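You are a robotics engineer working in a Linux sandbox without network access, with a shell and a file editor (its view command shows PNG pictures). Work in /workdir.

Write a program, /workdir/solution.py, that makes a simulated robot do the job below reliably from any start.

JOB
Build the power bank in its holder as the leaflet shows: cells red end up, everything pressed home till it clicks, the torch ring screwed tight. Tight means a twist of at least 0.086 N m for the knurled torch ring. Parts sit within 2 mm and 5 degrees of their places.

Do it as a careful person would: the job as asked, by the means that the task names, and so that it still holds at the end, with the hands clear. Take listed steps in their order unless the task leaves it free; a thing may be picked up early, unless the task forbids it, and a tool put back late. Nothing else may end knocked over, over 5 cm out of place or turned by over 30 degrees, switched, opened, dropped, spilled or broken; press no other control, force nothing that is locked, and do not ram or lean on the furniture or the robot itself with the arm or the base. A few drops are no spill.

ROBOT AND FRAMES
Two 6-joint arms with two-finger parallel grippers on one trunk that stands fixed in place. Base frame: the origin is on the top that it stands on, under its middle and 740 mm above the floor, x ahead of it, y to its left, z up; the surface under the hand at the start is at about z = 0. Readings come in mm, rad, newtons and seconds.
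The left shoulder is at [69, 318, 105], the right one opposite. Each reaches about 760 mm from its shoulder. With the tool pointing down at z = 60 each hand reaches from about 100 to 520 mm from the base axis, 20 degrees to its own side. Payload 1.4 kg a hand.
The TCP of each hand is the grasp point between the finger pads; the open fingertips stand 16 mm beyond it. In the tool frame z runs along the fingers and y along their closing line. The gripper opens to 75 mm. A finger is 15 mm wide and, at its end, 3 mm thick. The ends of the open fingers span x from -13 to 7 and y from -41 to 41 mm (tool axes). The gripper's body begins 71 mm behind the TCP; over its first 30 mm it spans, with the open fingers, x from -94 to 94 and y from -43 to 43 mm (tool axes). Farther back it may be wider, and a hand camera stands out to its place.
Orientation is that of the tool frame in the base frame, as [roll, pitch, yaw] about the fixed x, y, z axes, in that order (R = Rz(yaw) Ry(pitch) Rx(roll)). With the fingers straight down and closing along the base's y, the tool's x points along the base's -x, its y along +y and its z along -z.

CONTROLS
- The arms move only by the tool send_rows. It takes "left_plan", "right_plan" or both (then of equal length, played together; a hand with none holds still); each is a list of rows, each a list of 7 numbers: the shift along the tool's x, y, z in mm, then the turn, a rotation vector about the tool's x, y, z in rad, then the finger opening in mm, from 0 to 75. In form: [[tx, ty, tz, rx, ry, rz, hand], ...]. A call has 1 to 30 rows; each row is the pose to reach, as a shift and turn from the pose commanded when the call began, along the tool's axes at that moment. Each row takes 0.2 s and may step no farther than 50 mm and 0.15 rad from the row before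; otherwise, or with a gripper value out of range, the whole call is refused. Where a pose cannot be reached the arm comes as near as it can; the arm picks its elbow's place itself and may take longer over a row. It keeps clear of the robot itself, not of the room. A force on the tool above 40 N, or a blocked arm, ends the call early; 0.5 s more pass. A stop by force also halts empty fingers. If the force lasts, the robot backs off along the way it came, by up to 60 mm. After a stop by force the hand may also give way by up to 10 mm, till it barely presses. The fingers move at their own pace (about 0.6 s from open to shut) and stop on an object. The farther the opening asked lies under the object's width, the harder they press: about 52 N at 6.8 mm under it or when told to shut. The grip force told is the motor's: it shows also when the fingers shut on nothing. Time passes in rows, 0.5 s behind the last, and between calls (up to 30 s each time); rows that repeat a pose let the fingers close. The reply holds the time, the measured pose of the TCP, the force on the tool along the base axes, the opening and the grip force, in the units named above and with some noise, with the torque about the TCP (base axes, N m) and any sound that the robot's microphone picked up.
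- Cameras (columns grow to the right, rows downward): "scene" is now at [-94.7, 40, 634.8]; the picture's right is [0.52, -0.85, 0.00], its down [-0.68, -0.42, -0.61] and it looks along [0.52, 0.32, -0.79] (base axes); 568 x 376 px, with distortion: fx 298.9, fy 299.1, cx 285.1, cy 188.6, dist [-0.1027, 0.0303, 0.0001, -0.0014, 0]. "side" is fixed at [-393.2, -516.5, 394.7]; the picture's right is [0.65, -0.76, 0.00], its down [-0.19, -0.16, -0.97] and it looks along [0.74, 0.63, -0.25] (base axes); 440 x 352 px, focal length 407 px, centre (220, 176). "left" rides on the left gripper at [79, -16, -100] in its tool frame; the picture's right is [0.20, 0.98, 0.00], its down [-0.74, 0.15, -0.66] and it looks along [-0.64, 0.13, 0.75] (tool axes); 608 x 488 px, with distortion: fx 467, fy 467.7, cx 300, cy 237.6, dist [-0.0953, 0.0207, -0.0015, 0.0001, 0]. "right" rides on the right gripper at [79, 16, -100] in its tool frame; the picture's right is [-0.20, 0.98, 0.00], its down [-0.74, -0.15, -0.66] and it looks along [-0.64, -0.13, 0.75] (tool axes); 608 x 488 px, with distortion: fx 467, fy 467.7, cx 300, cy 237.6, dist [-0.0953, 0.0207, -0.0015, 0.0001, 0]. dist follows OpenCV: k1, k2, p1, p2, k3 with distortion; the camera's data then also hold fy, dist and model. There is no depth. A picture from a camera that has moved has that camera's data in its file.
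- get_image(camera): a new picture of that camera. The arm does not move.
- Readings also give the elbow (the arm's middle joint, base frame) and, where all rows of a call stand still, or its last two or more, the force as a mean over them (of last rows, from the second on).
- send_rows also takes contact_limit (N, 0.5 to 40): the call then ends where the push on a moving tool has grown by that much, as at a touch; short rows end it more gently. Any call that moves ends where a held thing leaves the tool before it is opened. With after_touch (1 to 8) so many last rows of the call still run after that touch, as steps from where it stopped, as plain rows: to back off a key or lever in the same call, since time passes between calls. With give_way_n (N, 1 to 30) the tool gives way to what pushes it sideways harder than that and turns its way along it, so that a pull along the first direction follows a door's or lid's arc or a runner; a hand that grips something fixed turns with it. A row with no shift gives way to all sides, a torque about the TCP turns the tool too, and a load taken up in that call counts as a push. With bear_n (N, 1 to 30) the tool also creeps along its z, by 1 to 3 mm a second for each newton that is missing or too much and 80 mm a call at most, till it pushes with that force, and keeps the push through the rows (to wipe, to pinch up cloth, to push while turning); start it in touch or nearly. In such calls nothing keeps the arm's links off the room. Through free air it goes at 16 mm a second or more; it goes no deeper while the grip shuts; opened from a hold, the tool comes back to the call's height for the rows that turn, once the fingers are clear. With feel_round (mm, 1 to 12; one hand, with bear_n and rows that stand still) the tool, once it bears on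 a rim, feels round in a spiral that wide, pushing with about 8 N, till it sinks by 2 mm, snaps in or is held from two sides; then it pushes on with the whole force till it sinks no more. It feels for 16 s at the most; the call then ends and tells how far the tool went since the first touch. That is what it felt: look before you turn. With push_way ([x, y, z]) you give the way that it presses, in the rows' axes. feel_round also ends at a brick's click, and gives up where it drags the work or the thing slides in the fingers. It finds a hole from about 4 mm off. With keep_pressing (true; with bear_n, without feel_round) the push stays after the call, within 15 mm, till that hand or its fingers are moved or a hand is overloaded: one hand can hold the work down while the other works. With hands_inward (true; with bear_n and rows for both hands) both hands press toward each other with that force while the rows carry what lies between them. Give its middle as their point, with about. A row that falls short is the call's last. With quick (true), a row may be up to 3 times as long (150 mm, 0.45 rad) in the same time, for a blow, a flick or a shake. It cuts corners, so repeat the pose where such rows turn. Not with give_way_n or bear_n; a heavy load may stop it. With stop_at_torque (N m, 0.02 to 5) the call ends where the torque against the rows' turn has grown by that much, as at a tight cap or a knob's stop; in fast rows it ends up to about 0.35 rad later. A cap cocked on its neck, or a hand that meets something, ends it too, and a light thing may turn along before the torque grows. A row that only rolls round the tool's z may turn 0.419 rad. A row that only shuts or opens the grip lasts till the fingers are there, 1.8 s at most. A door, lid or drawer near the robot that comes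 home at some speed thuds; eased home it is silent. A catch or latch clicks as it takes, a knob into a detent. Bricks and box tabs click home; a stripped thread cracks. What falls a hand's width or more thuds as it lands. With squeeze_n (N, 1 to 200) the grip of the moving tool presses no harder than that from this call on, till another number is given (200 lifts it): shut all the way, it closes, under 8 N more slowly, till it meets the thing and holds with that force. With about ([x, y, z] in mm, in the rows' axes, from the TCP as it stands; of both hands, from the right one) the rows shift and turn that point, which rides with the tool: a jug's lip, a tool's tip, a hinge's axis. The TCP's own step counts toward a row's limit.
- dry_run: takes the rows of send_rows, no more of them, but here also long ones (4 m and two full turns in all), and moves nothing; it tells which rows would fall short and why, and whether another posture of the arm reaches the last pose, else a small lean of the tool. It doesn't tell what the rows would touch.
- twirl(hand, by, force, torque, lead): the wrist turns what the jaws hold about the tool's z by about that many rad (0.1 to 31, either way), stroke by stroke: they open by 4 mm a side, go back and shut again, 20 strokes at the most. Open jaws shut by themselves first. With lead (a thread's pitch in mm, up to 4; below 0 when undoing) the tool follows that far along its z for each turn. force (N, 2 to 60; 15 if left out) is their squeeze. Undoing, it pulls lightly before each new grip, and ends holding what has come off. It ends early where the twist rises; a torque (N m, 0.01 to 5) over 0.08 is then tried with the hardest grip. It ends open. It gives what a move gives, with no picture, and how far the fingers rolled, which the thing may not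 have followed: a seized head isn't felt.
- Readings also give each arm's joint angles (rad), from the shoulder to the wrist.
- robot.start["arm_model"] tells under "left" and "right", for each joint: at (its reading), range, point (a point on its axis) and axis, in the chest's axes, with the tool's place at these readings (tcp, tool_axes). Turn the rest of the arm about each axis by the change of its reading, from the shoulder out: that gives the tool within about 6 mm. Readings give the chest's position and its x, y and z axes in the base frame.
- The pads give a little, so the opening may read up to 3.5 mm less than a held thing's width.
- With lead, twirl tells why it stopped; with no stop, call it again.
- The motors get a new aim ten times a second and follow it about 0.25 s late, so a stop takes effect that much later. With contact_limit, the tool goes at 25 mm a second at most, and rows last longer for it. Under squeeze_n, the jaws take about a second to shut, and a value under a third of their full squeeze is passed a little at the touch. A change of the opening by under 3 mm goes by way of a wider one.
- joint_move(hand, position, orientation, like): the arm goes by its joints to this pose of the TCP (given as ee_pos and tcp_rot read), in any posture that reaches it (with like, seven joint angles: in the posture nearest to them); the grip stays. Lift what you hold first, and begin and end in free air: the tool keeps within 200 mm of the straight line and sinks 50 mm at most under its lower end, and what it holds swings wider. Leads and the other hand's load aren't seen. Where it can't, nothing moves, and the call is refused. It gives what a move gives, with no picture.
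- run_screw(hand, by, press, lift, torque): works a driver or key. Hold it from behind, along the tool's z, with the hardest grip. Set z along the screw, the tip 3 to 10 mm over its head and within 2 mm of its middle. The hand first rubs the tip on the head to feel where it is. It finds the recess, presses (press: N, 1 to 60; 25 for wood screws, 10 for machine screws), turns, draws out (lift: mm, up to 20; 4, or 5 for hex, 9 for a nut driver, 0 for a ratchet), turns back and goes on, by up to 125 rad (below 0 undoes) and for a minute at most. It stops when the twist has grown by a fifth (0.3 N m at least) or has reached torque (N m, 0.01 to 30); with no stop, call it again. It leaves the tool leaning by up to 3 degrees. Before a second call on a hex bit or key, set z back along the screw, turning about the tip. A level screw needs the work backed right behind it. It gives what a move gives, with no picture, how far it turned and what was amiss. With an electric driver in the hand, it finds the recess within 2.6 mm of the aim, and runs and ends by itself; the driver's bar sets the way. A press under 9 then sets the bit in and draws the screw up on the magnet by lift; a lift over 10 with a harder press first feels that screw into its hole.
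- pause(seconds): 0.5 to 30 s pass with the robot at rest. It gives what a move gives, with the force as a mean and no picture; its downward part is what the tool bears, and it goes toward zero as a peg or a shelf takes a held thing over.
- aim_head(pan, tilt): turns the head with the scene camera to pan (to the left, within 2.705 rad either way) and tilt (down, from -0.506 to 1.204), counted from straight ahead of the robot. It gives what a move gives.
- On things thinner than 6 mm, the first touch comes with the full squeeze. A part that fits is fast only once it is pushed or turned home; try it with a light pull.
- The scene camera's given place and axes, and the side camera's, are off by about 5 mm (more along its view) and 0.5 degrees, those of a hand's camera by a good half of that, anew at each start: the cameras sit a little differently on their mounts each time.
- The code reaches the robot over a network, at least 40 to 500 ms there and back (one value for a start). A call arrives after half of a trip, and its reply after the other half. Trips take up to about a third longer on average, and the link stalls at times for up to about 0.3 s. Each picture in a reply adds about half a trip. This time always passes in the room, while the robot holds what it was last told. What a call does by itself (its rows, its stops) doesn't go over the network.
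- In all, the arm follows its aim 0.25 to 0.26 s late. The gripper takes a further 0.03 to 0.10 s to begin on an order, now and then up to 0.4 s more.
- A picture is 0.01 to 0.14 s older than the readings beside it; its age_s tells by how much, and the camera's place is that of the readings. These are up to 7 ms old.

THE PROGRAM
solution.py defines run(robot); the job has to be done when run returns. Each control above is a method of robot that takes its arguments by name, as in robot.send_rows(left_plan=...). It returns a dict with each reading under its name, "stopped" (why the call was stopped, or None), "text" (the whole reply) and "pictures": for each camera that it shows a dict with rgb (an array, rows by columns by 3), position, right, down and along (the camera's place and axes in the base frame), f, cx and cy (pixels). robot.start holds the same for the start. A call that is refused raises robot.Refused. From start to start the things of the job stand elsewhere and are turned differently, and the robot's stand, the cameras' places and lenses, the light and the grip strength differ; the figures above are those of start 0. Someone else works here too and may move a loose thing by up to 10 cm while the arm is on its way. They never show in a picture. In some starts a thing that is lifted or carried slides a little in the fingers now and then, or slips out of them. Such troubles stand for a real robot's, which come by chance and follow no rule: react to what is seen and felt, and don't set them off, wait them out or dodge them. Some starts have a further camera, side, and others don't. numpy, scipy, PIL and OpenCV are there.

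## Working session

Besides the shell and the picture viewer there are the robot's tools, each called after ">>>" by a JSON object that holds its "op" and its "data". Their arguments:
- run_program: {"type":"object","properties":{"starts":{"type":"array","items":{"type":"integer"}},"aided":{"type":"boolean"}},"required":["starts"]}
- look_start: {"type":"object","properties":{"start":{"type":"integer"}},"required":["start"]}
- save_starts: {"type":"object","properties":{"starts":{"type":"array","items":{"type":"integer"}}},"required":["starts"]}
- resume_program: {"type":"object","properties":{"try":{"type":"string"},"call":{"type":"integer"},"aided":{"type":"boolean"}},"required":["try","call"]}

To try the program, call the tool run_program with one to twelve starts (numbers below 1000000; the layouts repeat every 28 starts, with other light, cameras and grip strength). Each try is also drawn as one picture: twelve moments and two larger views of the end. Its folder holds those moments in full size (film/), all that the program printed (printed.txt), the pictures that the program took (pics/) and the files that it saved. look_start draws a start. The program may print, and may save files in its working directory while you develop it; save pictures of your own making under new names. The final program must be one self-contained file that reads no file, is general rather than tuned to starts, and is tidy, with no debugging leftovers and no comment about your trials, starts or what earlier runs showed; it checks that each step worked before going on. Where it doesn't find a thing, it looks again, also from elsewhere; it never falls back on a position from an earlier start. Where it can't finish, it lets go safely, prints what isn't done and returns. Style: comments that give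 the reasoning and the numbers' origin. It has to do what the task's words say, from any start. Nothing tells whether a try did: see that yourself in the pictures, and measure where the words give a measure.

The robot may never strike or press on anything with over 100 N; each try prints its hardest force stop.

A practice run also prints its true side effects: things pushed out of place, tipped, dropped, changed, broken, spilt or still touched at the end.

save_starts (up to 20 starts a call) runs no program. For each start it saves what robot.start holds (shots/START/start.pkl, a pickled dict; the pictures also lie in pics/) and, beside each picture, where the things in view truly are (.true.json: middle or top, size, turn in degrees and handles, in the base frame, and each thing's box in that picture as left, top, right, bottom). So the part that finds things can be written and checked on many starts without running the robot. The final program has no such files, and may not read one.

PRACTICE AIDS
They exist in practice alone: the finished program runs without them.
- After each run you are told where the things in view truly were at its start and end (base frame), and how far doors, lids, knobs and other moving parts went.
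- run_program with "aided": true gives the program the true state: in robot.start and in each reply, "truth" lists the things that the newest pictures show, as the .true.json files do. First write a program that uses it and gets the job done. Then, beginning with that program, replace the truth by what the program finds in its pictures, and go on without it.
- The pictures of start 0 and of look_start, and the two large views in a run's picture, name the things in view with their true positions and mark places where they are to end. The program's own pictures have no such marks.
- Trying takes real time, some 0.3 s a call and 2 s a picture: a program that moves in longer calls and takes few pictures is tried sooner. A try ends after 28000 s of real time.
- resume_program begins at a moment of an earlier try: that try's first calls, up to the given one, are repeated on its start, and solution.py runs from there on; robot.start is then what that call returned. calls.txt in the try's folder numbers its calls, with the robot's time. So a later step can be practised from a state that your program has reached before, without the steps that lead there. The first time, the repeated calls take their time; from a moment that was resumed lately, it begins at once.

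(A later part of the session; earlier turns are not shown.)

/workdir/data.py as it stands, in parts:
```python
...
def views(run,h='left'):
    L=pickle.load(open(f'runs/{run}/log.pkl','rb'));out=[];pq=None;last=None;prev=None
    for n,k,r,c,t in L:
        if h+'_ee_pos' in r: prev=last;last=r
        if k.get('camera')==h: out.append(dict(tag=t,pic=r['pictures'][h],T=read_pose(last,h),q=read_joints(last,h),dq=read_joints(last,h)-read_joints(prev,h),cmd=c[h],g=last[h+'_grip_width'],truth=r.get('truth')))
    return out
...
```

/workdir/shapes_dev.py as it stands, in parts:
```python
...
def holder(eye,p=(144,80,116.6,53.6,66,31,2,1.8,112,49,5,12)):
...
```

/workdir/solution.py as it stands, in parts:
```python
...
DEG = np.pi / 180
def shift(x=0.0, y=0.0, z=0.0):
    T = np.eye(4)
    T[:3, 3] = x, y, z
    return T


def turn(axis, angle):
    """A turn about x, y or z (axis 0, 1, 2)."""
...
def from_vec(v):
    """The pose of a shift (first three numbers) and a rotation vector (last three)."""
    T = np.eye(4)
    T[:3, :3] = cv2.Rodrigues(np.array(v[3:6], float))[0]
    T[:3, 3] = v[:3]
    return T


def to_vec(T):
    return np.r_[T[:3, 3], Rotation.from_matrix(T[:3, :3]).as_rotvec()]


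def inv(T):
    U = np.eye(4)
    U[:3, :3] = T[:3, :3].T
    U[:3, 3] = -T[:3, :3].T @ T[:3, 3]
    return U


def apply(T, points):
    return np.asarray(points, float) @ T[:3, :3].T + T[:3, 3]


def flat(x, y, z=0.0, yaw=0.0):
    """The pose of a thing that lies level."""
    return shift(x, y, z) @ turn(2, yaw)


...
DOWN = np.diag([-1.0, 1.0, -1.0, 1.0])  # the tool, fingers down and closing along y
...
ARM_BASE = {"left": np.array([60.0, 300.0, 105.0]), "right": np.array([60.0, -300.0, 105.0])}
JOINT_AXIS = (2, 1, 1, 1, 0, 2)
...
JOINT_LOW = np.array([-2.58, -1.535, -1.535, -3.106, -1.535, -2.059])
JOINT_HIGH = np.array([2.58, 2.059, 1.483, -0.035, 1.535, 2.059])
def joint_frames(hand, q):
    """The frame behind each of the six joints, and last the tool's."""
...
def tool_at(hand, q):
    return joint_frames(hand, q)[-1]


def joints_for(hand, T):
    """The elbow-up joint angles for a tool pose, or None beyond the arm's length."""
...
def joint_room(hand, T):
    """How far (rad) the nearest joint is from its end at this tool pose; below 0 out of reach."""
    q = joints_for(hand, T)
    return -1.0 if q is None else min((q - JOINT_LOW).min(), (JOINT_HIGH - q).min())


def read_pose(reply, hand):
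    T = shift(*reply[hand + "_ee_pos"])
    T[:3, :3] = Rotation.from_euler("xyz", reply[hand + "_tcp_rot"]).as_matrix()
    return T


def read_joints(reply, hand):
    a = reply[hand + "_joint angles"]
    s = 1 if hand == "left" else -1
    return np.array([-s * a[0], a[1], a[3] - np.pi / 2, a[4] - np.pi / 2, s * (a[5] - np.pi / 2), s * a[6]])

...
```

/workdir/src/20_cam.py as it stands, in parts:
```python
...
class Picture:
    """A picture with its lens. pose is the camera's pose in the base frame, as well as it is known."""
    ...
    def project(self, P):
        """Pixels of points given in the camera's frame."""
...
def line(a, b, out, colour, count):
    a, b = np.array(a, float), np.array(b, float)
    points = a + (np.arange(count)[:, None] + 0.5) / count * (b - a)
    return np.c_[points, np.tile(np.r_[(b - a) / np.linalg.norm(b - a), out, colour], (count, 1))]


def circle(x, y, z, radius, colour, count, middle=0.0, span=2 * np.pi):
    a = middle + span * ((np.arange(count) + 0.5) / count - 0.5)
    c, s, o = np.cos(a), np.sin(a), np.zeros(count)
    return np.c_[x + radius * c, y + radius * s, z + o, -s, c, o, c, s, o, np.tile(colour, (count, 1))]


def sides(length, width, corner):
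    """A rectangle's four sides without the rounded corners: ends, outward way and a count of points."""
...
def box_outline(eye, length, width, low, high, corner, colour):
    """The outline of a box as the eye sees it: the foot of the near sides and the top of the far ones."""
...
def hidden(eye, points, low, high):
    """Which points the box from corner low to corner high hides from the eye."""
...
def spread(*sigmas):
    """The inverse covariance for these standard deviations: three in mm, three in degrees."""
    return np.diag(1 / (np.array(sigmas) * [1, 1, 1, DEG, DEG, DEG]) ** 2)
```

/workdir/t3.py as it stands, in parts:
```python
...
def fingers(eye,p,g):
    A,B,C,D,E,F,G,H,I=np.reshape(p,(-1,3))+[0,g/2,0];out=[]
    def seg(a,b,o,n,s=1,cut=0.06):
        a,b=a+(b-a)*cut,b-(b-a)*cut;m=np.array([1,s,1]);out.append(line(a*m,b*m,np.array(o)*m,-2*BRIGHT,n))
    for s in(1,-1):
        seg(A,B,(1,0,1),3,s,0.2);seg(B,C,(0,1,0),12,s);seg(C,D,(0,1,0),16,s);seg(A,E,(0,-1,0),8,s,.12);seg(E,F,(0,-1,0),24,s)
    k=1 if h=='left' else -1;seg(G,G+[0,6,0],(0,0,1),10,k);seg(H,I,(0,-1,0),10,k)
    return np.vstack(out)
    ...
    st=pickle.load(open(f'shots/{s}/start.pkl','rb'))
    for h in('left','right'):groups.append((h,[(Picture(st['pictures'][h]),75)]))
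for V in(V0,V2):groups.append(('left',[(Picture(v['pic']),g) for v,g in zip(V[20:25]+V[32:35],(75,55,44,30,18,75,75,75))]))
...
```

View /workdir/v/a.png

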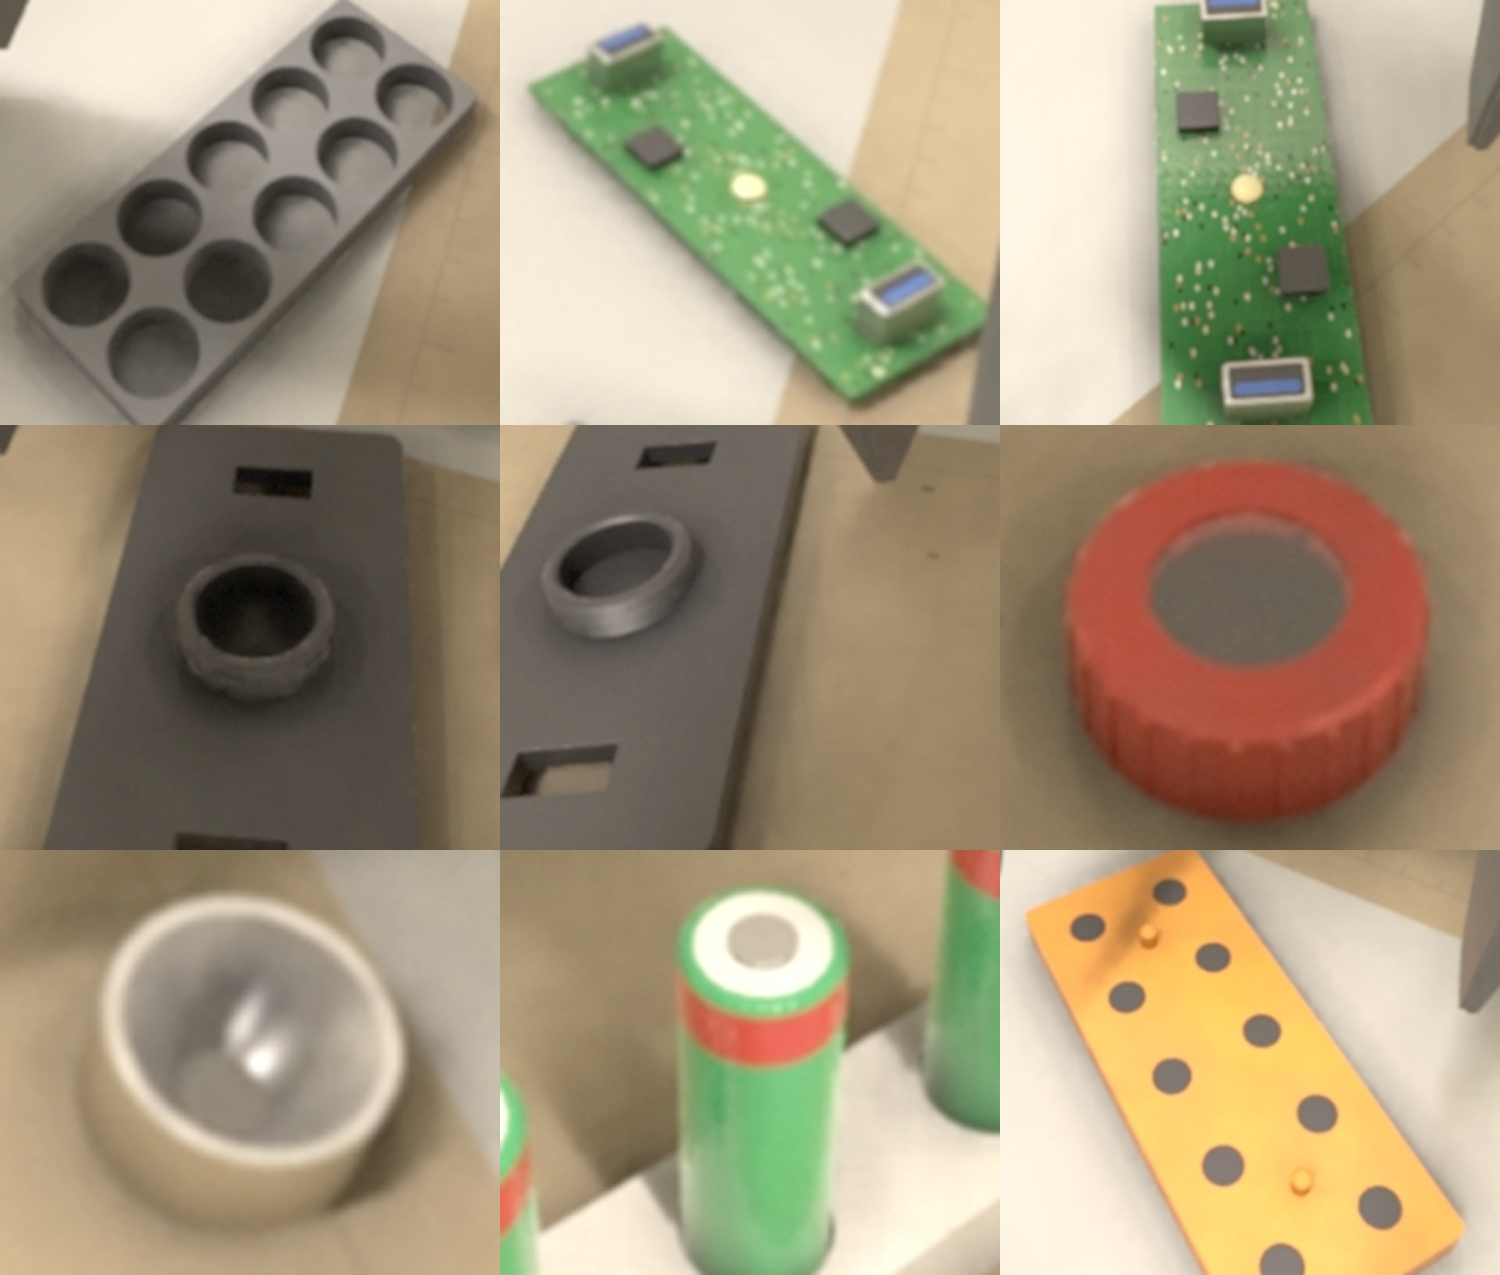

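```bash
cd /workdir && cat > src/30_parts.py <<'E'


# ----------------------------------------------------------------------------
# The things. Each one's frame lies in the middle of its underside, with x along its length.
# Sizes were measured in the hand cameras' pictures, with the cells' pitch of 21 mm as the scale.
# ----------------------------------------------------------------------------
ANY, BRIGHT = np.zeros(3), np.ones(3) / 3
BLUE, RED, GREEN = np.array([-1.0, 0, 1]), np.array([1.0, -1, 0]), np.array([-0.7, 1, -0.3])
GRID = [(21.0 * i, 10.5 * j) for j in (-1, 1) for i in range(-2, 3)]
HOLDER_TOP = 12.0


def rectangle(x, y, z, length, width, colour, count):
    return [line((*a + (x, y), z), (*b + (x, y), z), (*out, 0), colour, max(2, round(count * np.linalg.norm(b - a) / length)))
            for a, b, out, _ in sides(length, width, 0.8)]


def can_sides(eye, radius, low, high, colour, count):
    """The two lines along which the eye grazes an upright cylinder."""
    if np.hypot(*eye[:2]) < 1.5 * radius:
        return []
    toward, aside = np.arctan2(eye[1], eye[0]), np.arccos(radius / np.hypot(*eye[:2]))
    outs = [np.array([np.cos(a), np.sin(a), 0]) for a in (toward - aside, toward + aside)]
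    return [line(radius * out + (0, 0, low), radius * out + (0, 0, high), out, colour, count) for out in outs]


def holder_edges(eye, p=(149.85, 80.08, 116.6, 53.8, 66.93, 29.97, 2.58, 1.8, 111.2, 48.2, 6.24)):
    L, W, l, w, sx, sy, sz, sr, rl, rw, rz = p
    top = HOLDER_TOP
    edges = box_outline(eye, L, W, None, top, 6, 2 * BRIGHT + BLUE) + box_outline(eye, l, w, top, None, 4, -BRIGHT)
    for a, b, out, count in sides(rl, rw, 3):
        if (a - eye[:2]) @ out > 0.62 * (eye[2] - top):
            edges.append(line((*a, top + rz), (*b, top + rz), (*out, 0), -BRIGHT, count))
    for a, b, out, count in sides(l, w, 4):
        if 0 < (a - eye[:2]) @ out < 0.3 * (eye[2] - top):
            edges.append(line((*a, top), (*b, top), (*out, 0), -BRIGHT, count))
    return np.vstack(edges + [circle(i * sx, j * sy, top + sz, sr, -2 * BRIGHT, 10) for i in (-1, 1) for j in (-1, 1)])


def blue_edges(eye, p=(106.1, 43.15, 6)):
    return np.vstack(box_outline(eye, p[0], p[1], 0, 2, 2, 1.5 * BLUE) + [circle(x, y, 2, p[2], -1.5 * BLUE, 12) for x, y in GRID])


def grey_edges(eye, p=(107, 44, 9.3, 10)):
    holes = [circle(x, y, p[3], p[2], -4 * BRIGHT, 12, np.arctan2(y - eye[1], x - eye[0]), 3.0) for x, y in GRID]
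    return np.vstack(box_outline(eye, p[0], p[1], 0, p[3], 2, ANY) + holes)


def orange_edges(eye, p=(107, 44, 4, 10)):
    return np.vstack(box_outline(eye, p[0], p[1], 0, p[3], 3, -1.5 * BLUE) + [circle(x, y, p[3], p[2], BLUE, 12) for x, y in GRID])


def red_edges(eye, p=(99.2, 37.2, 92, 6, 10.5)):
    edges = box_outline(eye, p[0], p[1], 0, 2, 2, 1.5 * RED)
    return np.vstack(edges + [edge for y in (-p[4], p[4]) for edge in rectangle(0, y, 2, p[2], p[3], -1.5 * RED, 16)])


def board_edges(eye, p=(98, 36, 4.4, 6, 20, 9, 9, 7.5, 3, 40, 5.5, 13.2, 14)):
    L, W, lo, hi, cx, cy, cs, cz, led, ux, ul, uw, uz = p
    edges = box_outline(eye, L, W, lo, hi, 2, 2 * GREEN) + [circle(0, 0, hi + 0.5, led, BRIGHT, 12)]
    for s in (-1, 1):
        at = np.array([s * cx, s * cy, 0])
        edges += [edge + np.r_[at, np.zeros(9)] for edge in box_outline(eye - at, cs, cs, hi, cz, 1, -2 * GREEN)]
    edges = np.vstack(edges)
    for s in (-1, 1):
        edges = edges[~hidden(eye, edges[:, :3], (s * ux - 4.5, -8, hi), (s * ux + 4.5, 8, uz + 1))]
    return edges


def sleeve_edges(eye, p=(116, 53, 80)):
    L, W, H = p
    edges = box_outline(eye, L, W, 0, H, 4, 1.5 * BLUE)
    for x in (-L / 2 + 2, L / 2 - 2):
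        for y in (-W / 2 + 2, W / 2 - 2):
            if (eye[0] * np.sign(x) > L / 2) != (eye[1] * np.sign(y) > W / 2):
                upright = max(can_sides(eye - (x, y, 0), 2, 3, H - 3, 1.5 * BLUE, 16), key=lambda e: e[0, 6:8] @ np.sign([x, y]))
                edges.append(upright + np.r_[x, y, np.zeros(10)])
    return np.vstack(edges)


def cover_edges(eye, p=(116, 53, 6, 9, 40, 7, 15, 10.3, 17)):
    L, W, lo, hi, ux, ul, uw, r, nz = p
    edges = box_outline(eye, L, W, lo, hi, 4, -1.5 * BRIGHT)
    for x in (-ux, ux):
        edges += [edge for edge in rectangle(x, 0, hi, ul, uw, -3 * BRIGHT, 4) if (edge[0, :3] - eye) @ edge[0, 6:9] > 0.15 * eye[2]]
    return np.vstack(edges + [circle(0, 0, nz, r, -3 * BRIGHT, 32)])


def reflector_edges(eye, p=(10, 9, 10)):
    toward = np.arctan2(eye[1], eye[0])
    return np.vstack([circle(0, 0, p[2], p[0], ANY, 32), circle(0, 0, 0, p[0], ANY, 16, toward, 2.6)] + can_sides(eye, p[0], 1, 9, ANY, 4))


def ring_edges(eye, p=(16, 9, 12)):
    toward = np.arctan2(eye[1], eye[0])
    return np.vstack([circle(0, 0, p[2], p[0], 1.5 * RED, 24, toward + np.pi, 3.0), circle(0, 0, 0, p[0], 1.5 * RED, 20, toward, 2.4),
                      circle(0, 0, p[2], p[1], -1.5 * RED, 20, toward, 3.4)] + can_sides(eye, p[0], 1, p[2] - 1, 1.5 * RED, 4))


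def cell_edges(eye, p=(9, 7.5, 64.3, 56, 62)):
    r, disc, top, low, high = p
    toward = np.arctan2(eye[1], eye[0])
    edges = [circle(0, 0, top, disc, -2.5 * GREEN, 24)] + can_sides(eye, r, 17, low - 2, 3 * GREEN, 16)
    if np.hypot(*eye[:2]) > r + 0.25 * (eye[2] - top):
        edges += [circle(0, 0, low, r, RED, 12, toward, 2.2), circle(0, 0, high, r, -RED, 12, toward, 2.0), circle(0, 0, 0, r, 3 * GREEN, 8, toward, 2.2)]
    return np.vstack(edges)
E
cat > src/40_arm.py <<'E'


# ----------------------------------------------------------------------------
# The hand's camera, and how far the arm's readings are off.
# ----------------------------------------------------------------------------
# A finger's corners in the tool's frame, y counted from its pad, as measured in the hand's own pictures:
# from the root along the inner far edge to the tip, and back along the outer near edge.
FINGER = np.array([[-47.36, 2.01, -31.2], [-7.8, -0.45, 13.29], [4.5, 0.25, 16.6], [6.01, 2.61, 16.11],
                   [5.96, 7.53, -11.52], [6.13, 20.48, -42.95]])
FINGER_ROOT = np.array([[6, 23, -60], [-75, 2, -62], [-75, 23, -62]])
OPEN = 75.0


def nominal_mount(hand):
    s = 1 if hand == "left" else -1
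    along, right = np.array([-0.6428, 0.1335 * s, 0.7543]), np.array([0.2033 * s, 0.979, 0])
    X = shift(78.6, -16.3 * s, -100)
    X[:3, :3] = Rotation.from_matrix(np.c_[right, np.cross(along, right), along]).as_matrix()
    return X


def finger_edges(opening):
    edges = []
    for side in ((1, 1, 1), (1, -1, 1)):
        corners = (FINGER + (0, opening / 2, 0)) * side
        outs = np.array([(0, -1, 0), (0, -1, 0), (1, 0, 1), (0, 1, 0), (0, 1, 0)]) * side
        for a, b, out, count in zip(corners, corners[1:], outs, (24, 8, 2, 12, 16)):
            edges.append(line(0.9 * a + 0.1 * b, 0.1 * a + 0.9 * b, out, -2 * BRIGHT, count))
    return np.vstack(edges)


def blot(picture, points, grow):
    """Marks what a convex body (its corners, in the camera's frame) hides in the picture."""
    mask = np.zeros(picture.clear.shape, np.uint8)
    hull = cv2.convexHull(np.rint(np.clip(picture.project(points), -3000, 3000)).astype(np.int32))
    cv2.fillConvexPoly(mask, hull, 1)
    cv2.polylines(mask, [hull], True, 1, 2 * grow)
    picture.clear &= mask == 0


def twists(T):
    """How small shifts and turns along the axes of the frame T move the frame that T is given in."""
    R, p = T[:3, :3], T[:3, 3]
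    J = np.zeros((6, 6))
    J[:3, :3] = J[3:, 3:] = R
    J[:3, 3:] = np.array([[0, -p[2], p[1]], [p[2], 0, -p[0]], [-p[1], p[0], 0]]) @ R
    return J


class ArmModel:
    """Where the tool and its camera truly are at given joint readings."""

    # What each error is expected to be, in sixes: the base's pose, the joints' zeros, their scales,
    # the tool's pose on the wrist and the camera's pose on its mount.
    SIGMA = np.r_[1.5, 1.5, 1.5, 0.7 * DEG, 0.7 * DEG, 0.2 * DEG, [1.5 * DEG] * 6, 0.004, 0.015, 0.01, 0.01, 0.01, 0.002,
                  1.5, 1.5, 1.0, 0.3 * DEG, 0.3 * DEG, 1.5 * DEG, 1.6, 1.6, 3.0, [0.3 * DEG] * 3]
    PLAY = np.array([0.15, 0.07, 0.07, 0.12, 0.12, 0.07]) * DEG  # the gears' play, which the motors do not read

    def __init__(self, hand):
        self.hand, self.nominal = hand, nominal_mount(hand)
        self.set(np.zeros(len(self.SIGMA)))

    def set(self, errors):
        self.errors = errors
        foot = shift(*ARM_BASE[self.hand])
        self.base = foot @ from_vec(errors[:6]) @ inv(foot)
        self.zero, self.scale = errors[6:12], 1 + errors[12:18]
        self.wrist = from_vec(errors[18:24])
        self.mount = self.nominal @ from_vec(errors[24:])

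    def tool(self, q):
        return self.base @ tool_at(self.hand, q * self.scale + self.zero) @ self.wrist

    def joints(self, T):
        q = joints_for(self.hand, inv(self.base) @ T @ inv(self.wrist))
        return None if q is None else (q - self.zero) / self.scale

    def slopes(self, q, frame):
        """How the camera moves with each error, as shifts and turns in a given frame."""
        F = [inv(frame) @ self.base @ T for T in joint_frames(self.hand, q * self.scale + self.zero)]
        joints = np.column_stack([twists(T)[:, 3 + axis] for T, axis in zip(F, JOINT_AXIS)])
        return np.hstack([twists(inv(frame) @ shift(*ARM_BASE[self.hand])), joints, joints * q,
                          twists(F[6] @ self.wrist), twists(F[6] @ self.wrist @ self.mount)])

    def scatter(self, slopes):
        """The covariance of what the model cannot know of one pose."""
        J = slopes[:, 6:12] * self.PLAY
        return J @ J.T + np.linalg.inv(spread(0.15, 0.15, 0.15, 0.04, 0.04, 0.03))


class Calibration:
    """Finds the holder's pose and both arms' errors together, from all pictures of the holder and the fingers."""

    HOLDER_SIGMA = np.array([5.0, 5.0, 2 * DEG])  # how well the scene camera gives its x, y and yaw

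    def __init__(self, models, holder):
        self.models, self.holder, self.first = models, holder, holder
        self.holder_views, self.finger_views = [], []
        self.sigma = np.r_[self.HOLDER_SIGMA, ArmModel.SIGMA, ArmModel.SIGMA]
        self.covariance = np.diag(self.sigma ** 2)

    def columns(self, model):
        count = len(model.SIGMA)
        return np.r_[:3, 3 + count * self.models.index(model) + np.arange(count)]

    def expect(self, model, q):
        """The holder's pose in the camera's frame, how the unknowns move it, and its scatter."""
        slopes = model.slopes(q, self.holder)
        return inv(model.tool(q) @ model.mount) @ self.holder, np.c_[np.eye(6)[:, [0, 1, 5]], -slopes], model.scatter(slopes)

    def prior(self, model, q):
        pose, J, scatter = self.expect(model, q)
        k = self.columns(model)
        return pose, np.linalg.inv(scatter + J @ self.covariance[np.ix_(k, k)] @ J.T)

    def solve(self, rounds=2):
        for _ in range(rounds):
            moved = to_vec(inv(self.first) @ self.holder)[[0, 1, 5]]
            A = np.diag(self.sigma ** -2.0)
            b = -A @ np.concatenate([moved] + [model.errors for model in self.models])
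            terms = [(self.columns(model), fit, *self.expect(model, q)) for model, q, fit in self.holder_views]
            terms += [(self.columns(model)[-6:], fit, inv(model.mount), -twists(model.mount),
                       np.linalg.inv(spread(0.1, 0.1, 0.1, 0.3, 0.3, 0.3))) for model, fit in self.finger_views]
            for k, fit, pose, J, scatter in terms:
                miss = to_vec(inv(pose) @ fit.pose)
                soften = np.linalg.inv(np.eye(6) + fit.info @ scatter)
                info = soften @ fit.info
                trust = 1 / (1 + miss @ info @ miss / 40) if len(self.holder_views) > 6 else 1
                A[np.ix_(k, k)] += trust * J.T @ info @ J
                b[k] += trust * J.T @ (info @ miss + soften @ fit.pull)
            self.covariance = np.linalg.inv(A)
            step = self.covariance @ b
            self.holder = self.holder @ flat(step[0], step[1], 0, step[2])
            for model in self.models:
                model.set(model.errors + step[self.columns(model)[3:]])


# ----------------------------------------------------------------------------
# Moving one arm.
# ----------------------------------------------------------------------------
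class Trouble(Exception):
    """A step did not go as planned."""


class Arm:
    # How far a joint's aim has to lie beyond it before friction lets it follow (measured by stepping to and fro).
    STICK = np.array([0.3, 0.55, 0.65, 0.55, 0.55, 0.5]) * DEG

    def __init__(self, robot, hand):
        self.robot, self.hand = robot, hand
        self.model = ArmModel(hand)
        self.read(robot.start)
        self.aim, self.aim_known = self.q, False  # the joints of the commanded pose
        self.opening = OPEN
        self.lead = np.array([-self.STICK, self.STICK])  # aim less reading of joints going down and up; learnt as it goes
        self.local = np.eye(4)  # what the last picture of the holder adds to the model

    def read(self, reply):
        self.reply = reply
        q = joints_for(self.hand, read_pose(reply, self.hand))
        told = read_joints(reply, self.hand)
        self.q = q if q is not None and abs(q - told).max() < 0.05 else told
        self.width = reply[self.hand + "_grip_width"]

    @property
    def pose(self):
        return self.local @ self.model.tool(self.q)

    @property
    def rest(self):
        """Aim less reading of a joint that is pulled neither way."""
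        return self.lead.mean(0)

    def joints(self, T):
        q = self.model.joints(inv(self.local) @ T)
        if q is None or (q < JOINT_LOW).any() or (q > JOINT_HIGH).any():
            raise Trouble("a pose is out of reach")
        return q

    def send(self, aims, openings=None, **options):
        """Plays joint aims, one a row. Gives the reason if the robot stopped."""
        openings = np.broadcast_to(self.opening if openings is None else openings, len(aims))
        for first in range(0, len(aims), 30):
            origin = inv(tool_at(self.hand, self.aim))
            rows = [[*to_vec(origin @ tool_at(self.hand, q)).tolist(), float(opening)]
                    for q, opening in zip(aims[first:first + 30], openings[first:first + 30])]
            self.read(self.robot.send_rows(**{self.hand + "_plan": rows}, **options))
            self.aim, self.opening = aims[first + len(rows) - 1], rows[-1][6]
            stopped = self.reply["stopped"] or next((key for key in self.reply if "out of reach" in key), None)
            if stopped or "bear_n" in options:
                self.aim, self.aim_known = self.q, False
                return stopped
        return None

    def steps(self, path, pace=1.0):
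        """Splits a path of joint aims into rows; at pace 1 they keep a little under the limits of 50 mm and 0.15 rad."""
        rows, a = [], self.aim
        for b in path:
            poses = [tool_at(self.hand, a + (b - a) * t) for t in np.linspace(0, 1, 7)]
            moves = np.array([to_vec(inv(T) @ U) for T, U in zip(poses, poses[1:])])
            longest = max(np.linalg.norm(moves[:, :3], axis=1).max() / 44, np.linalg.norm(moves[:, 3:], axis=1).max() / 0.135)
            count = int(6 * longest / pace) + 1
            rows += [a + (b - a) * i / count for i in range(1, count + 1)]
            a = b
        return rows

    def follow(self, path, pace=1.0, opening=None, then=()):
        """Moves through a list of joint readings."""
        stopped = self.send(self.steps([q + self.rest for q in path], pace) + list(then), opening)
        if stopped:
            raise Trouble("the arm was stopped: " + str(stopped))

    def learn_aim(self):
        """Rows count from the commanded pose, which is not told; a joint_move to where the tool is sets it."""
        T = tool_at(self.hand, self.q + self.rest)
        self.aim, self.aim_known = self.q + self.rest, True
        self.read(self.robot.joint_move(hand=self.hand, position=T[:3, 3].tolist(),
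                                        orientation=Rotation.from_matrix(T[:3, :3]).as_euler("xyz").tolist(),
                                        like=list(self.reply[self.hand + "_joint angles"])))

    def nudge(self, goal, chosen, within=0.06 * DEG, tries=4):
        """Brings the chosen joints to their readings in goal, while friction holds the others still."""
        for _ in range(tries):
            before = self.q
            need = np.where(np.isin(np.arange(6), chosen) & (abs(goal - before) > within), goal - before, 0)
            if not need.any():
                return
            way = (need > 0).astype(int), np.arange(6)
            push = before + np.where(need, need + self.lead[way], self.rest)
            stopped = self.send(self.steps([push], 0.15) + [push] * 3 + [before + need + self.rest])
            if stopped:
                raise Trouble("the arm was stopped: " + str(stopped))
            log("nudge", need / DEG, (self.q - before) / DEG)
            self.lead[way] += np.where(need, np.clip(0.7 * (before + need - self.q), -0.15 * DEG, 0.15 * DEG), 0)

    def grip(self, opening, **options):
        return self.send([self.aim], opening, **options)

    def look(self):
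        """A picture of the hand's camera, placed by the model, with the fingers masked."""
        picture = Picture(self.robot.get_image(camera=self.hand)["pictures"][self.hand])
        picture.pose = self.pose @ self.model.mount
        picture.clear[405:] = False  # the gripper's rails
        for side in ((1, 1, 1), (1, -1, 1)):
            corners = (np.vstack([FINGER, FINGER_ROOT]) + (0, self.width / 2, 0)) * side
            for piece in ([0, 1, 2, 3, 4], [0, 4, 5, 6, 7, 8]):
                blot(picture, apply(inv(self.model.mount), corners[piece]), 4)
        return picture
E
cat > dev/base.py <<'E'


import pickle,os,time,traceback
np.set_printoptions(precision=2,suppress=True,linewidth=200)
LOG=[];TAG=['']
def log(*a):
    with open('log.txt','a') as f: print(*a,file=f)
def vec(T): return to_vec(T)*[1,1,1,1/DEG,1/DEG,1/DEG]
class Rec:
    def __init__(s,robot,n0=0): s.r=robot;s.start=robot.start;s.Refused=robot.Refused;s.n=n0;s.truth={}
    def __getattr__(s,n):
        def f(**k):
            r=getattr(s.r,n)(**k);s.n+=1
            LOG.append((s.n,n,k,{a:b for a,b in r.items() if a not in('pictures','text')},TAG[0]))
            ex={a:b for a,b in r.items() if not a.startswith(('left_','right_','chest','head')) and a not in('pictures','text','truth','clock','taken') and b}
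            if ex: log('   #',s.n,n,ex)
            return r
        return f
VIEWS=[]
def keep(arm,p,tag,**k):
    VIEWS.append(dict(tag=tag,n=arm.robot.n,rgb=p.rgb,focal=p.focal,centre=p.centre,dist=p.dist,pose=p.pose,clear=np.packbits(p.clear),q=arm.q,width=arm.width,hand=arm.hand,mount=arm.model.mount,**k))
def run(robot):
    try: main(robot)
    except Exception: traceback.print_exc(); print(traceback.format_exc()[-600:])
    finally: pickle.dump((LOG,VIEWS),open('log.pkl','wb'))
def brute(p,shape,O,R=16,st=8,pr=None,yaws=(0,)):
    best=None
    for dx in np.arange(-R,R+1,st):
      for dy in np.arange(-R,R+1,st):
       for a in yaws:
        f=Fit(p,shape,inv(p.pose)@O@flat(dx,dy,0,a*DEG),spread(10,10,8,3,3,4) if pr is None else pr,(14,8,5,3,2))
        if best is None or f.count>best.count:best=f
    return best
def view_pose(h,P,yaw,pitch,roll,d):
    b=np.arctan2(P[1]-ARM_BASE[h][1],P[0]-60)
    R=turn(2,b)@turn(1,-pitch*DEG)@turn(0,roll*DEG)@turn(2,yaw*DEG)@DOWN
    s=1 if h=='left' else -1
    pt=np.array([79,-16*s,-100])+d*np.array([-0.46,0.1*s,0.88])
    return shift(*(np.array(P)-R[:3,:3]@pt))@R
def hop(arm,T,z=125,opening=None,pace=1):
    path=[]
    for U in(arm.pose,T):
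        zz=z
        while U[2,3]<zz and joint_room(arm.hand,shift(z=zz-U[2,3])@U)<0.06: zz-=5
        n=int(max(zz-U[2,3],0)//30)+1
        path.append([shift(z=max(zz-U[2,3],0)*i/n)@U for i in range(1,n+1)])
    arm.local=np.eye(4)
    arm.follow([arm.joints(U) for U in path[0]+path[1][::-1]+[T]],pace,opening)
def calibrate(arm,cal):
    for i,v in enumerate(((0,0,0,260),(-90,0,0,250),(-50,15,10,240),(0,0,-15,200),(50,-15,0,230),(100,10,10,240),(80,0,0,190))):
        T=view_pose(arm.hand,cal.holder[:3,3]+[0,0,12],*v)
        if joint_room(arm.hand,T)<0.06: log('skip',v);continue
        hop(arm,T);p=arm.look()
        c=p.clear;p.clear=np.ones_like(c)
        f=Fit(p,lambda e:finger_edges(OPEN),inv(arm.model.mount),twists(inv(arm.model.mount)).T@spread(2,2,3,.3,.3,.3)@twists(inv(arm.model.mount)),(20,16,12,8,5,3,2) if i==0 else (5,3,2))
        p.clear=c;cal.finger_views.append((arm.model,f));fs=f.share
        g,pr=cal.prior(arm.model,arm.q)
        f=brute(p,holder_edges,cal.holder,24 if i==0 else 8,8,pr/4)
        cal.holder_views.append((arm.model,arm.q,f));cal.solve(3);keep(arm,p,'holder',fit=f.pose)
        log('cal',v,round(fs,2),round(f.share,2),vec(inv(g)@f.pose))
    log('errors',(arm.model.errors/arm.model.SIGMA).reshape(-1,6),vec(cal.holder))
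def save(name,*state):
    arms=state[0];r=arms['left'].robot
    for a in arms.values():a.robot=None
    pickle.dump((r.n,state),open(name+'.pkl','wb'));log('saved',name,r.n)
    for a in arms.values():a.robot=r
def load(robot,path):
    n,state=pickle.load(open('/workdir/runs/'+path+'.pkl','rb'));r=Rec(robot,n)
    for a in state[0].values():a.robot=r
    return state
E
cat > dev/e1.py <<'E'
def main(robot):
    robot=Rec(robot);arms={h:Arm(robot,h) for h in('left','right')};arm=arms['left']
    cal=Calibration([a.model for a in arms.values()],flat(320,330,0,90*DEG))
    arm.learn_aim()
    calibrate(arm,cal)
    save('s0',arms,cal)
    rng=np.random.default_rng(0)
    hop(arm,cal.holder@shift(z=60)@DOWN,60)
    for k in range(6):
        g=arm.q+rng.normal(0,.5,6)*DEG;log('goal');arm.nudge(g,[3,4,5] if k<3 else range(6));log('left',(g-arm.q)/DEG,arm.lead.ravel()/DEG)
E
cat > mk.sh <<'E'
#!/bin/bash
cat src/*.py dev/base.py "$@" > solution.py
E
chmod +x mk.sh; ./mk.sh dev/e1.py
```

```text
(no output)
```

>>> {"op": "run_program", "data": {"starts": [0], "aided": true}}

```text
start 0: the program ran to its end; ended at 22 s after 13 calls; force stops 0; side effects: none; picture: runs/008_start0/film.png
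truly, at the start (base frame, mm): blue contact plate middle [378.0, 539.0, 13.0], turned -83.0 degrees; red contact plate middle [451.0, 546.0, 13.0], turned -87.0 degrees; torch reflector middle [549.0, 168.0, 5.0], turned 77.0 degrees; grey cell spacer middle [184.0, 348.0, 5.0], turned -113.0 degrees; lithium cell middle [266.0, 230.0, 33.0], turned 7.0 degrees; lithium cell middle [261.0, 136.0, 37.0], turned -43.0 degrees; lithium cell middle [261.0, 96.0, 37.0], turned 4.0 degrees; lithium cell middle [261.0, 56.0, 37.0], turned 51.0 degrees; lithium cell middle [160.0, -40.0, 33.0], turned -10.0 degrees; lithium cell middle [404.0, 355.0, 33.0], turned 62.0 degrees; lithium cell middle [362.0, 174.0, 37.0], turned 68.0 degrees; lithium cell middle [373.0, 136.0, 37.0], turned 115.0 degrees; lithium cell middle [385.0, 97.0, 37.0], turned 162.0 degrees; lithium cell middle [396.0, 59.0, 37.0], turned -151.0 degrees; orange cell spacer middle [156.0, 134.0, 8.0], turned 58.0 degrees; power bank board middle [198.0, 473.0, 7.0], turned 143.0 degrees
truly, at the end (base frame, mm): blue contact plate middle [378.0, 539.0, 13.0], turned -83.0 degrees; red contact plate middle [451.0, 546.0, 13.0], turned -87.0 degrees; torch reflector middle [549.0, 168.0, 5.0], turned 77.0 degrees; grey cell spacer middle [184.0, 348.0, 5.0], turned -113.0 degrees; lithium cell middle [266.0, 230.0, 33.0], turned 7.0 degrees; lithium cell middle [261.0, 136.0, 37.0], turned -43.0 degrees; lithium cell middle [261.0, 96.0, 37.0], turned 4.0 degrees; lithium cell middle [261.0, 56.0, 37.0], turned 51.0 degrees; lithium cell middle [160.0, -40.0, 33.0], turned -10.0 degrees; lithium cell middle [404.0, 355.0, 33.0], turned 62.0 degrees; lithium cell middle [362.0, 174.0, 37.0], turned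 68.0 degrees; lithium cell middle [373.0, 136.0, 37.0], turned 115.0 degrees; lithium cell middle [385.0, 97.0, 37.0], turned 162.0 degrees; lithium cell middle [396.0, 59.0, 37.0], turned -151.0 degrees; orange cell spacer middle [156.0, 134.0, 8.0], turned 58.0 degrees; power bank board middle [198.0, 473.0, 7.0], turned 143.0 degrees
Traceback (most recent call last):
  File "solution.py", line 683, in run
    try: main(robot)
         ~~~~^^^^^^^
  File "solution.py", line 736, in main
    save('s0',arms,cal)
    ~~~~^^^^^^^^^^^^^^^
  File "solution.py", line 725, in save
    pickle.dump((r.n,state),open(name+'.pkl','wb'));log('saved',name,r.n)
    ~~~~~~~~~~~^^^^^^^^^^^^^^^^^^^^^^^^^^^^^^^^^^^^
_pickle.PicklingError: Can't pickle <class '<run_path>.Arm'>: import of module '<run_path>' failed
Traceback (most recent call last):
  File "solution.py", line 683, in run
    try: main(robot)
         ~~~~^^^^^^^
  File "solution.py", line 736, in main
    save('s0',arms,cal)
    ~~~~^^^^^^^^^^^^^^^
  File "solution.py", line 725, in save
    pickle.dump((r.n,state),open(name+'.pkl','wb'));log('saved',name,r.n)
    ~~~~~~~~~~~^^^^^^^^^^^^^^^^^^^^^^^^^^^^^^^^^^^^
_pickle.PicklingError: Can't pickle <class '<run_path>.Arm'>: import of module '<run_path>' failed
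```

```bash
cd /workdir && cat runs/008_start0/log.txt; python3 - <<'E'
import re
s=open('/workdir/dev/base.py').read()
s=s.replace("def run(robot):\n","def run(robot):\n    import sys,types\n    m=types.ModuleType('sol');m.__dict__.update(globals());sys.modules['sol']=m\n    for v in list(globals().values()):\n        if isinstance(v,(type,types.FunctionType)) and v.__module__==__name__: v.__module__='sol'\n")
open('/workdir/dev/base.py','w').write(s)
E
cat > dev/e1.py <<'E'
def main(robot):
    robot=Rec(robot);arms={h:Arm(robot,h) for h in('left','right')};arm=arms['left']
    cal=Calibration([a.model for a in arms.values()],flat(320,330,0,90*DEG))
    arm.learn_aim()
    calibrate(arm,cal)
    save('s0',arms,cal)
    rng=np.random.default_rng(0)
    hop(arm,cal.holder@shift(z=60)@DOWN,60)
    for k in range(6):
        g=arm.q+rng.normal(0,.5,6)*DEG;log('goal');arm.nudge(g,[3,4,5] if k<3 else range(6));log('left',(g-arm.q)/DEG,arm.lead.ravel()/DEG)
    for n,P in [('red',(451,546,13)),('board',(198,473,5)),('grey',(184,348,10)),('orange',(156,134,10)),('cell',(404,355,65)),('cover',(507,405,8)),('ring',(505,303,8)),('reflector',(549,168,8)),('sleeve',(488,47,80))]:
        for v in ((70,15,0,200),(0,5,0,190),(0,15,0,160),(-70,15,0,200),(-100,0,0,200),(100,0,0,200)):
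            T=view_pose('left',P,*v)
            if joint_room('left',T)<0.06 or np.hypot(*(T[:2,3]-[60,300]))<110: continue
            try: hop(arm,T)
            except Trouble as e: log(n,v,e);continue
            keep(arm,arm.look(),n)
E
./mk.sh dev/e1.py
```

```text
   # 2 send_rows {"left joints allow a turn about the tool's z of": [2.269, -2.094]}
cal (0, 0, 0, 260) 0.96 0.99 [-4.04  8.45 -2.11  0.42  1.59  3.22]
   # 4 send_rows {"left joints allow a turn about the tool's z of": [0.524, -3.84]}
cal (-90, 0, 0, 250) 0.93 0.99 [ 1.21 -0.15  0.28 -0.12  0.16 -0.02]
   # 6 send_rows {"left joints allow a turn about the tool's z of": [1.571, -2.967]}
cal (-50, 15, 10, 240) 0.87 0.99 [-1.51 -0.06  0.07 -0.08  0.16 -0.12]
   # 8 send_rows {"left joints allow a turn about the tool's z of": [1.92, -2.269]}
cal (0, 0, -15, 200) 0.96 0.99 [ 0.39 -0.83  0.09  0.11  0.07  0.24]
skip (50, -15, 0, 230)
   # 10 send_rows {"left joints allow a turn about the tool's z of": [4.189, 0.0]}
cal (100, 10, 10, 240) 0.89 1.0 [-0.02  0.06  0.15 -0.3   0.01 -0.31]
   # 12 send_rows {"left joints allow a turn about the tool's z of": [3.665, -0.698]}
cal (80, 0, 0, 190) 0.88 1.0 [ 1.07 -0.41 -0.05 -0.11  0.42  0.1 ]
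errors [[ 0.18 -0.08  0.18  0.05  0.09 -0.07]
 [-0.51 -0.15  0.13 -0.31  0.96 -0.82]
 [-0.64 -0.27 -0.05 -0.42 -0.01  0.17]
 [-0.05  0.44 -0.15 -0.19 -0.23  0.48]
 [-0.42  1.68  0.14 -0.26 -0.04  0.99]] [317.07 331.28   0.     0.     0.    90.2 ]
```

>>> {"op": "run_program", "data": {"starts": [0], "aided": true}}

```text
start 0: the program ran to its end; ended at 235 s after 124 calls; force stops 0; side effects: none; picture: runs/009_start0/film.png
truly, at the start (base frame, mm): blue contact plate middle [378.0, 539.0, 13.0], turned -83.0 degrees; red contact plate middle [451.0, 546.0, 13.0], turned -87.0 degrees; torch reflector middle [549.0, 168.0, 5.0], turned 77.0 degrees; grey cell spacer middle [184.0, 348.0, 5.0], turned -113.0 degrees; lithium cell middle [266.0, 230.0, 33.0], turned 7.0 degrees; lithium cell middle [261.0, 136.0, 37.0], turned -43.0 degrees; lithium cell middle [261.0, 96.0, 37.0], turned 4.0 degrees; lithium cell middle [261.0, 56.0, 37.0], turned 51.0 degrees; lithium cell middle [160.0, -40.0, 33.0], turned -10.0 degrees; lithium cell middle [404.0, 355.0, 33.0], turned 62.0 degrees; lithium cell middle [362.0, 174.0, 37.0], turned 68.0 degrees; lithium cell middle [373.0, 136.0, 37.0], turned 115.0 degrees; lithium cell middle [385.0, 97.0, 37.0], turned 162.0 degrees; lithium cell middle [396.0, 59.0, 37.0], turned -151.0 degrees; orange cell spacer middle [156.0, 134.0, 8.0], turned 58.0 degrees; power bank board middle [198.0, 473.0, 7.0], turned 143.0 degrees
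truly, at the end (base frame, mm): blue contact plate middle [378.0, 539.0, 13.0], turned -83.0 degrees; red contact plate middle [451.0, 546.0, 13.0], turned -87.0 degrees; torch reflector middle [549.0, 168.0, 5.0], turned 77.0 degrees; grey cell spacer middle [184.0, 348.0, 5.0], turned -113.0 degrees; lithium cell middle [266.0, 230.0, 33.0], turned 7.0 degrees; lithium cell middle [261.0, 136.0, 37.0], turned -43.0 degrees; lithium cell middle [261.0, 96.0, 37.0], turned 4.0 degrees; lithium cell middle [261.0, 56.0, 37.0], turned 51.0 degrees; lithium cell middle [160.0, -40.0, 33.0], turned -10.0 degrees; lithium cell middle [404.0, 355.0, 33.0], turned 62.0 degrees; lithium cell middle [362.0, 174.0, 37.0], turned 68.0 degrees; lithium cell middle [373.0, 136.0, 37.0], turned 115.0 degrees; lithium cell middle [385.0, 97.0, 37.0], turned 162.0 degrees; lithium cell middle [396.0, 59.0, 37.0], turned -151.0 degrees; orange cell spacer middle [156.0, 134.0, 8.0], turned 58.0 degrees; power bank board middle [198.0, 473.0, 7.0], turned 143.0 degrees
```

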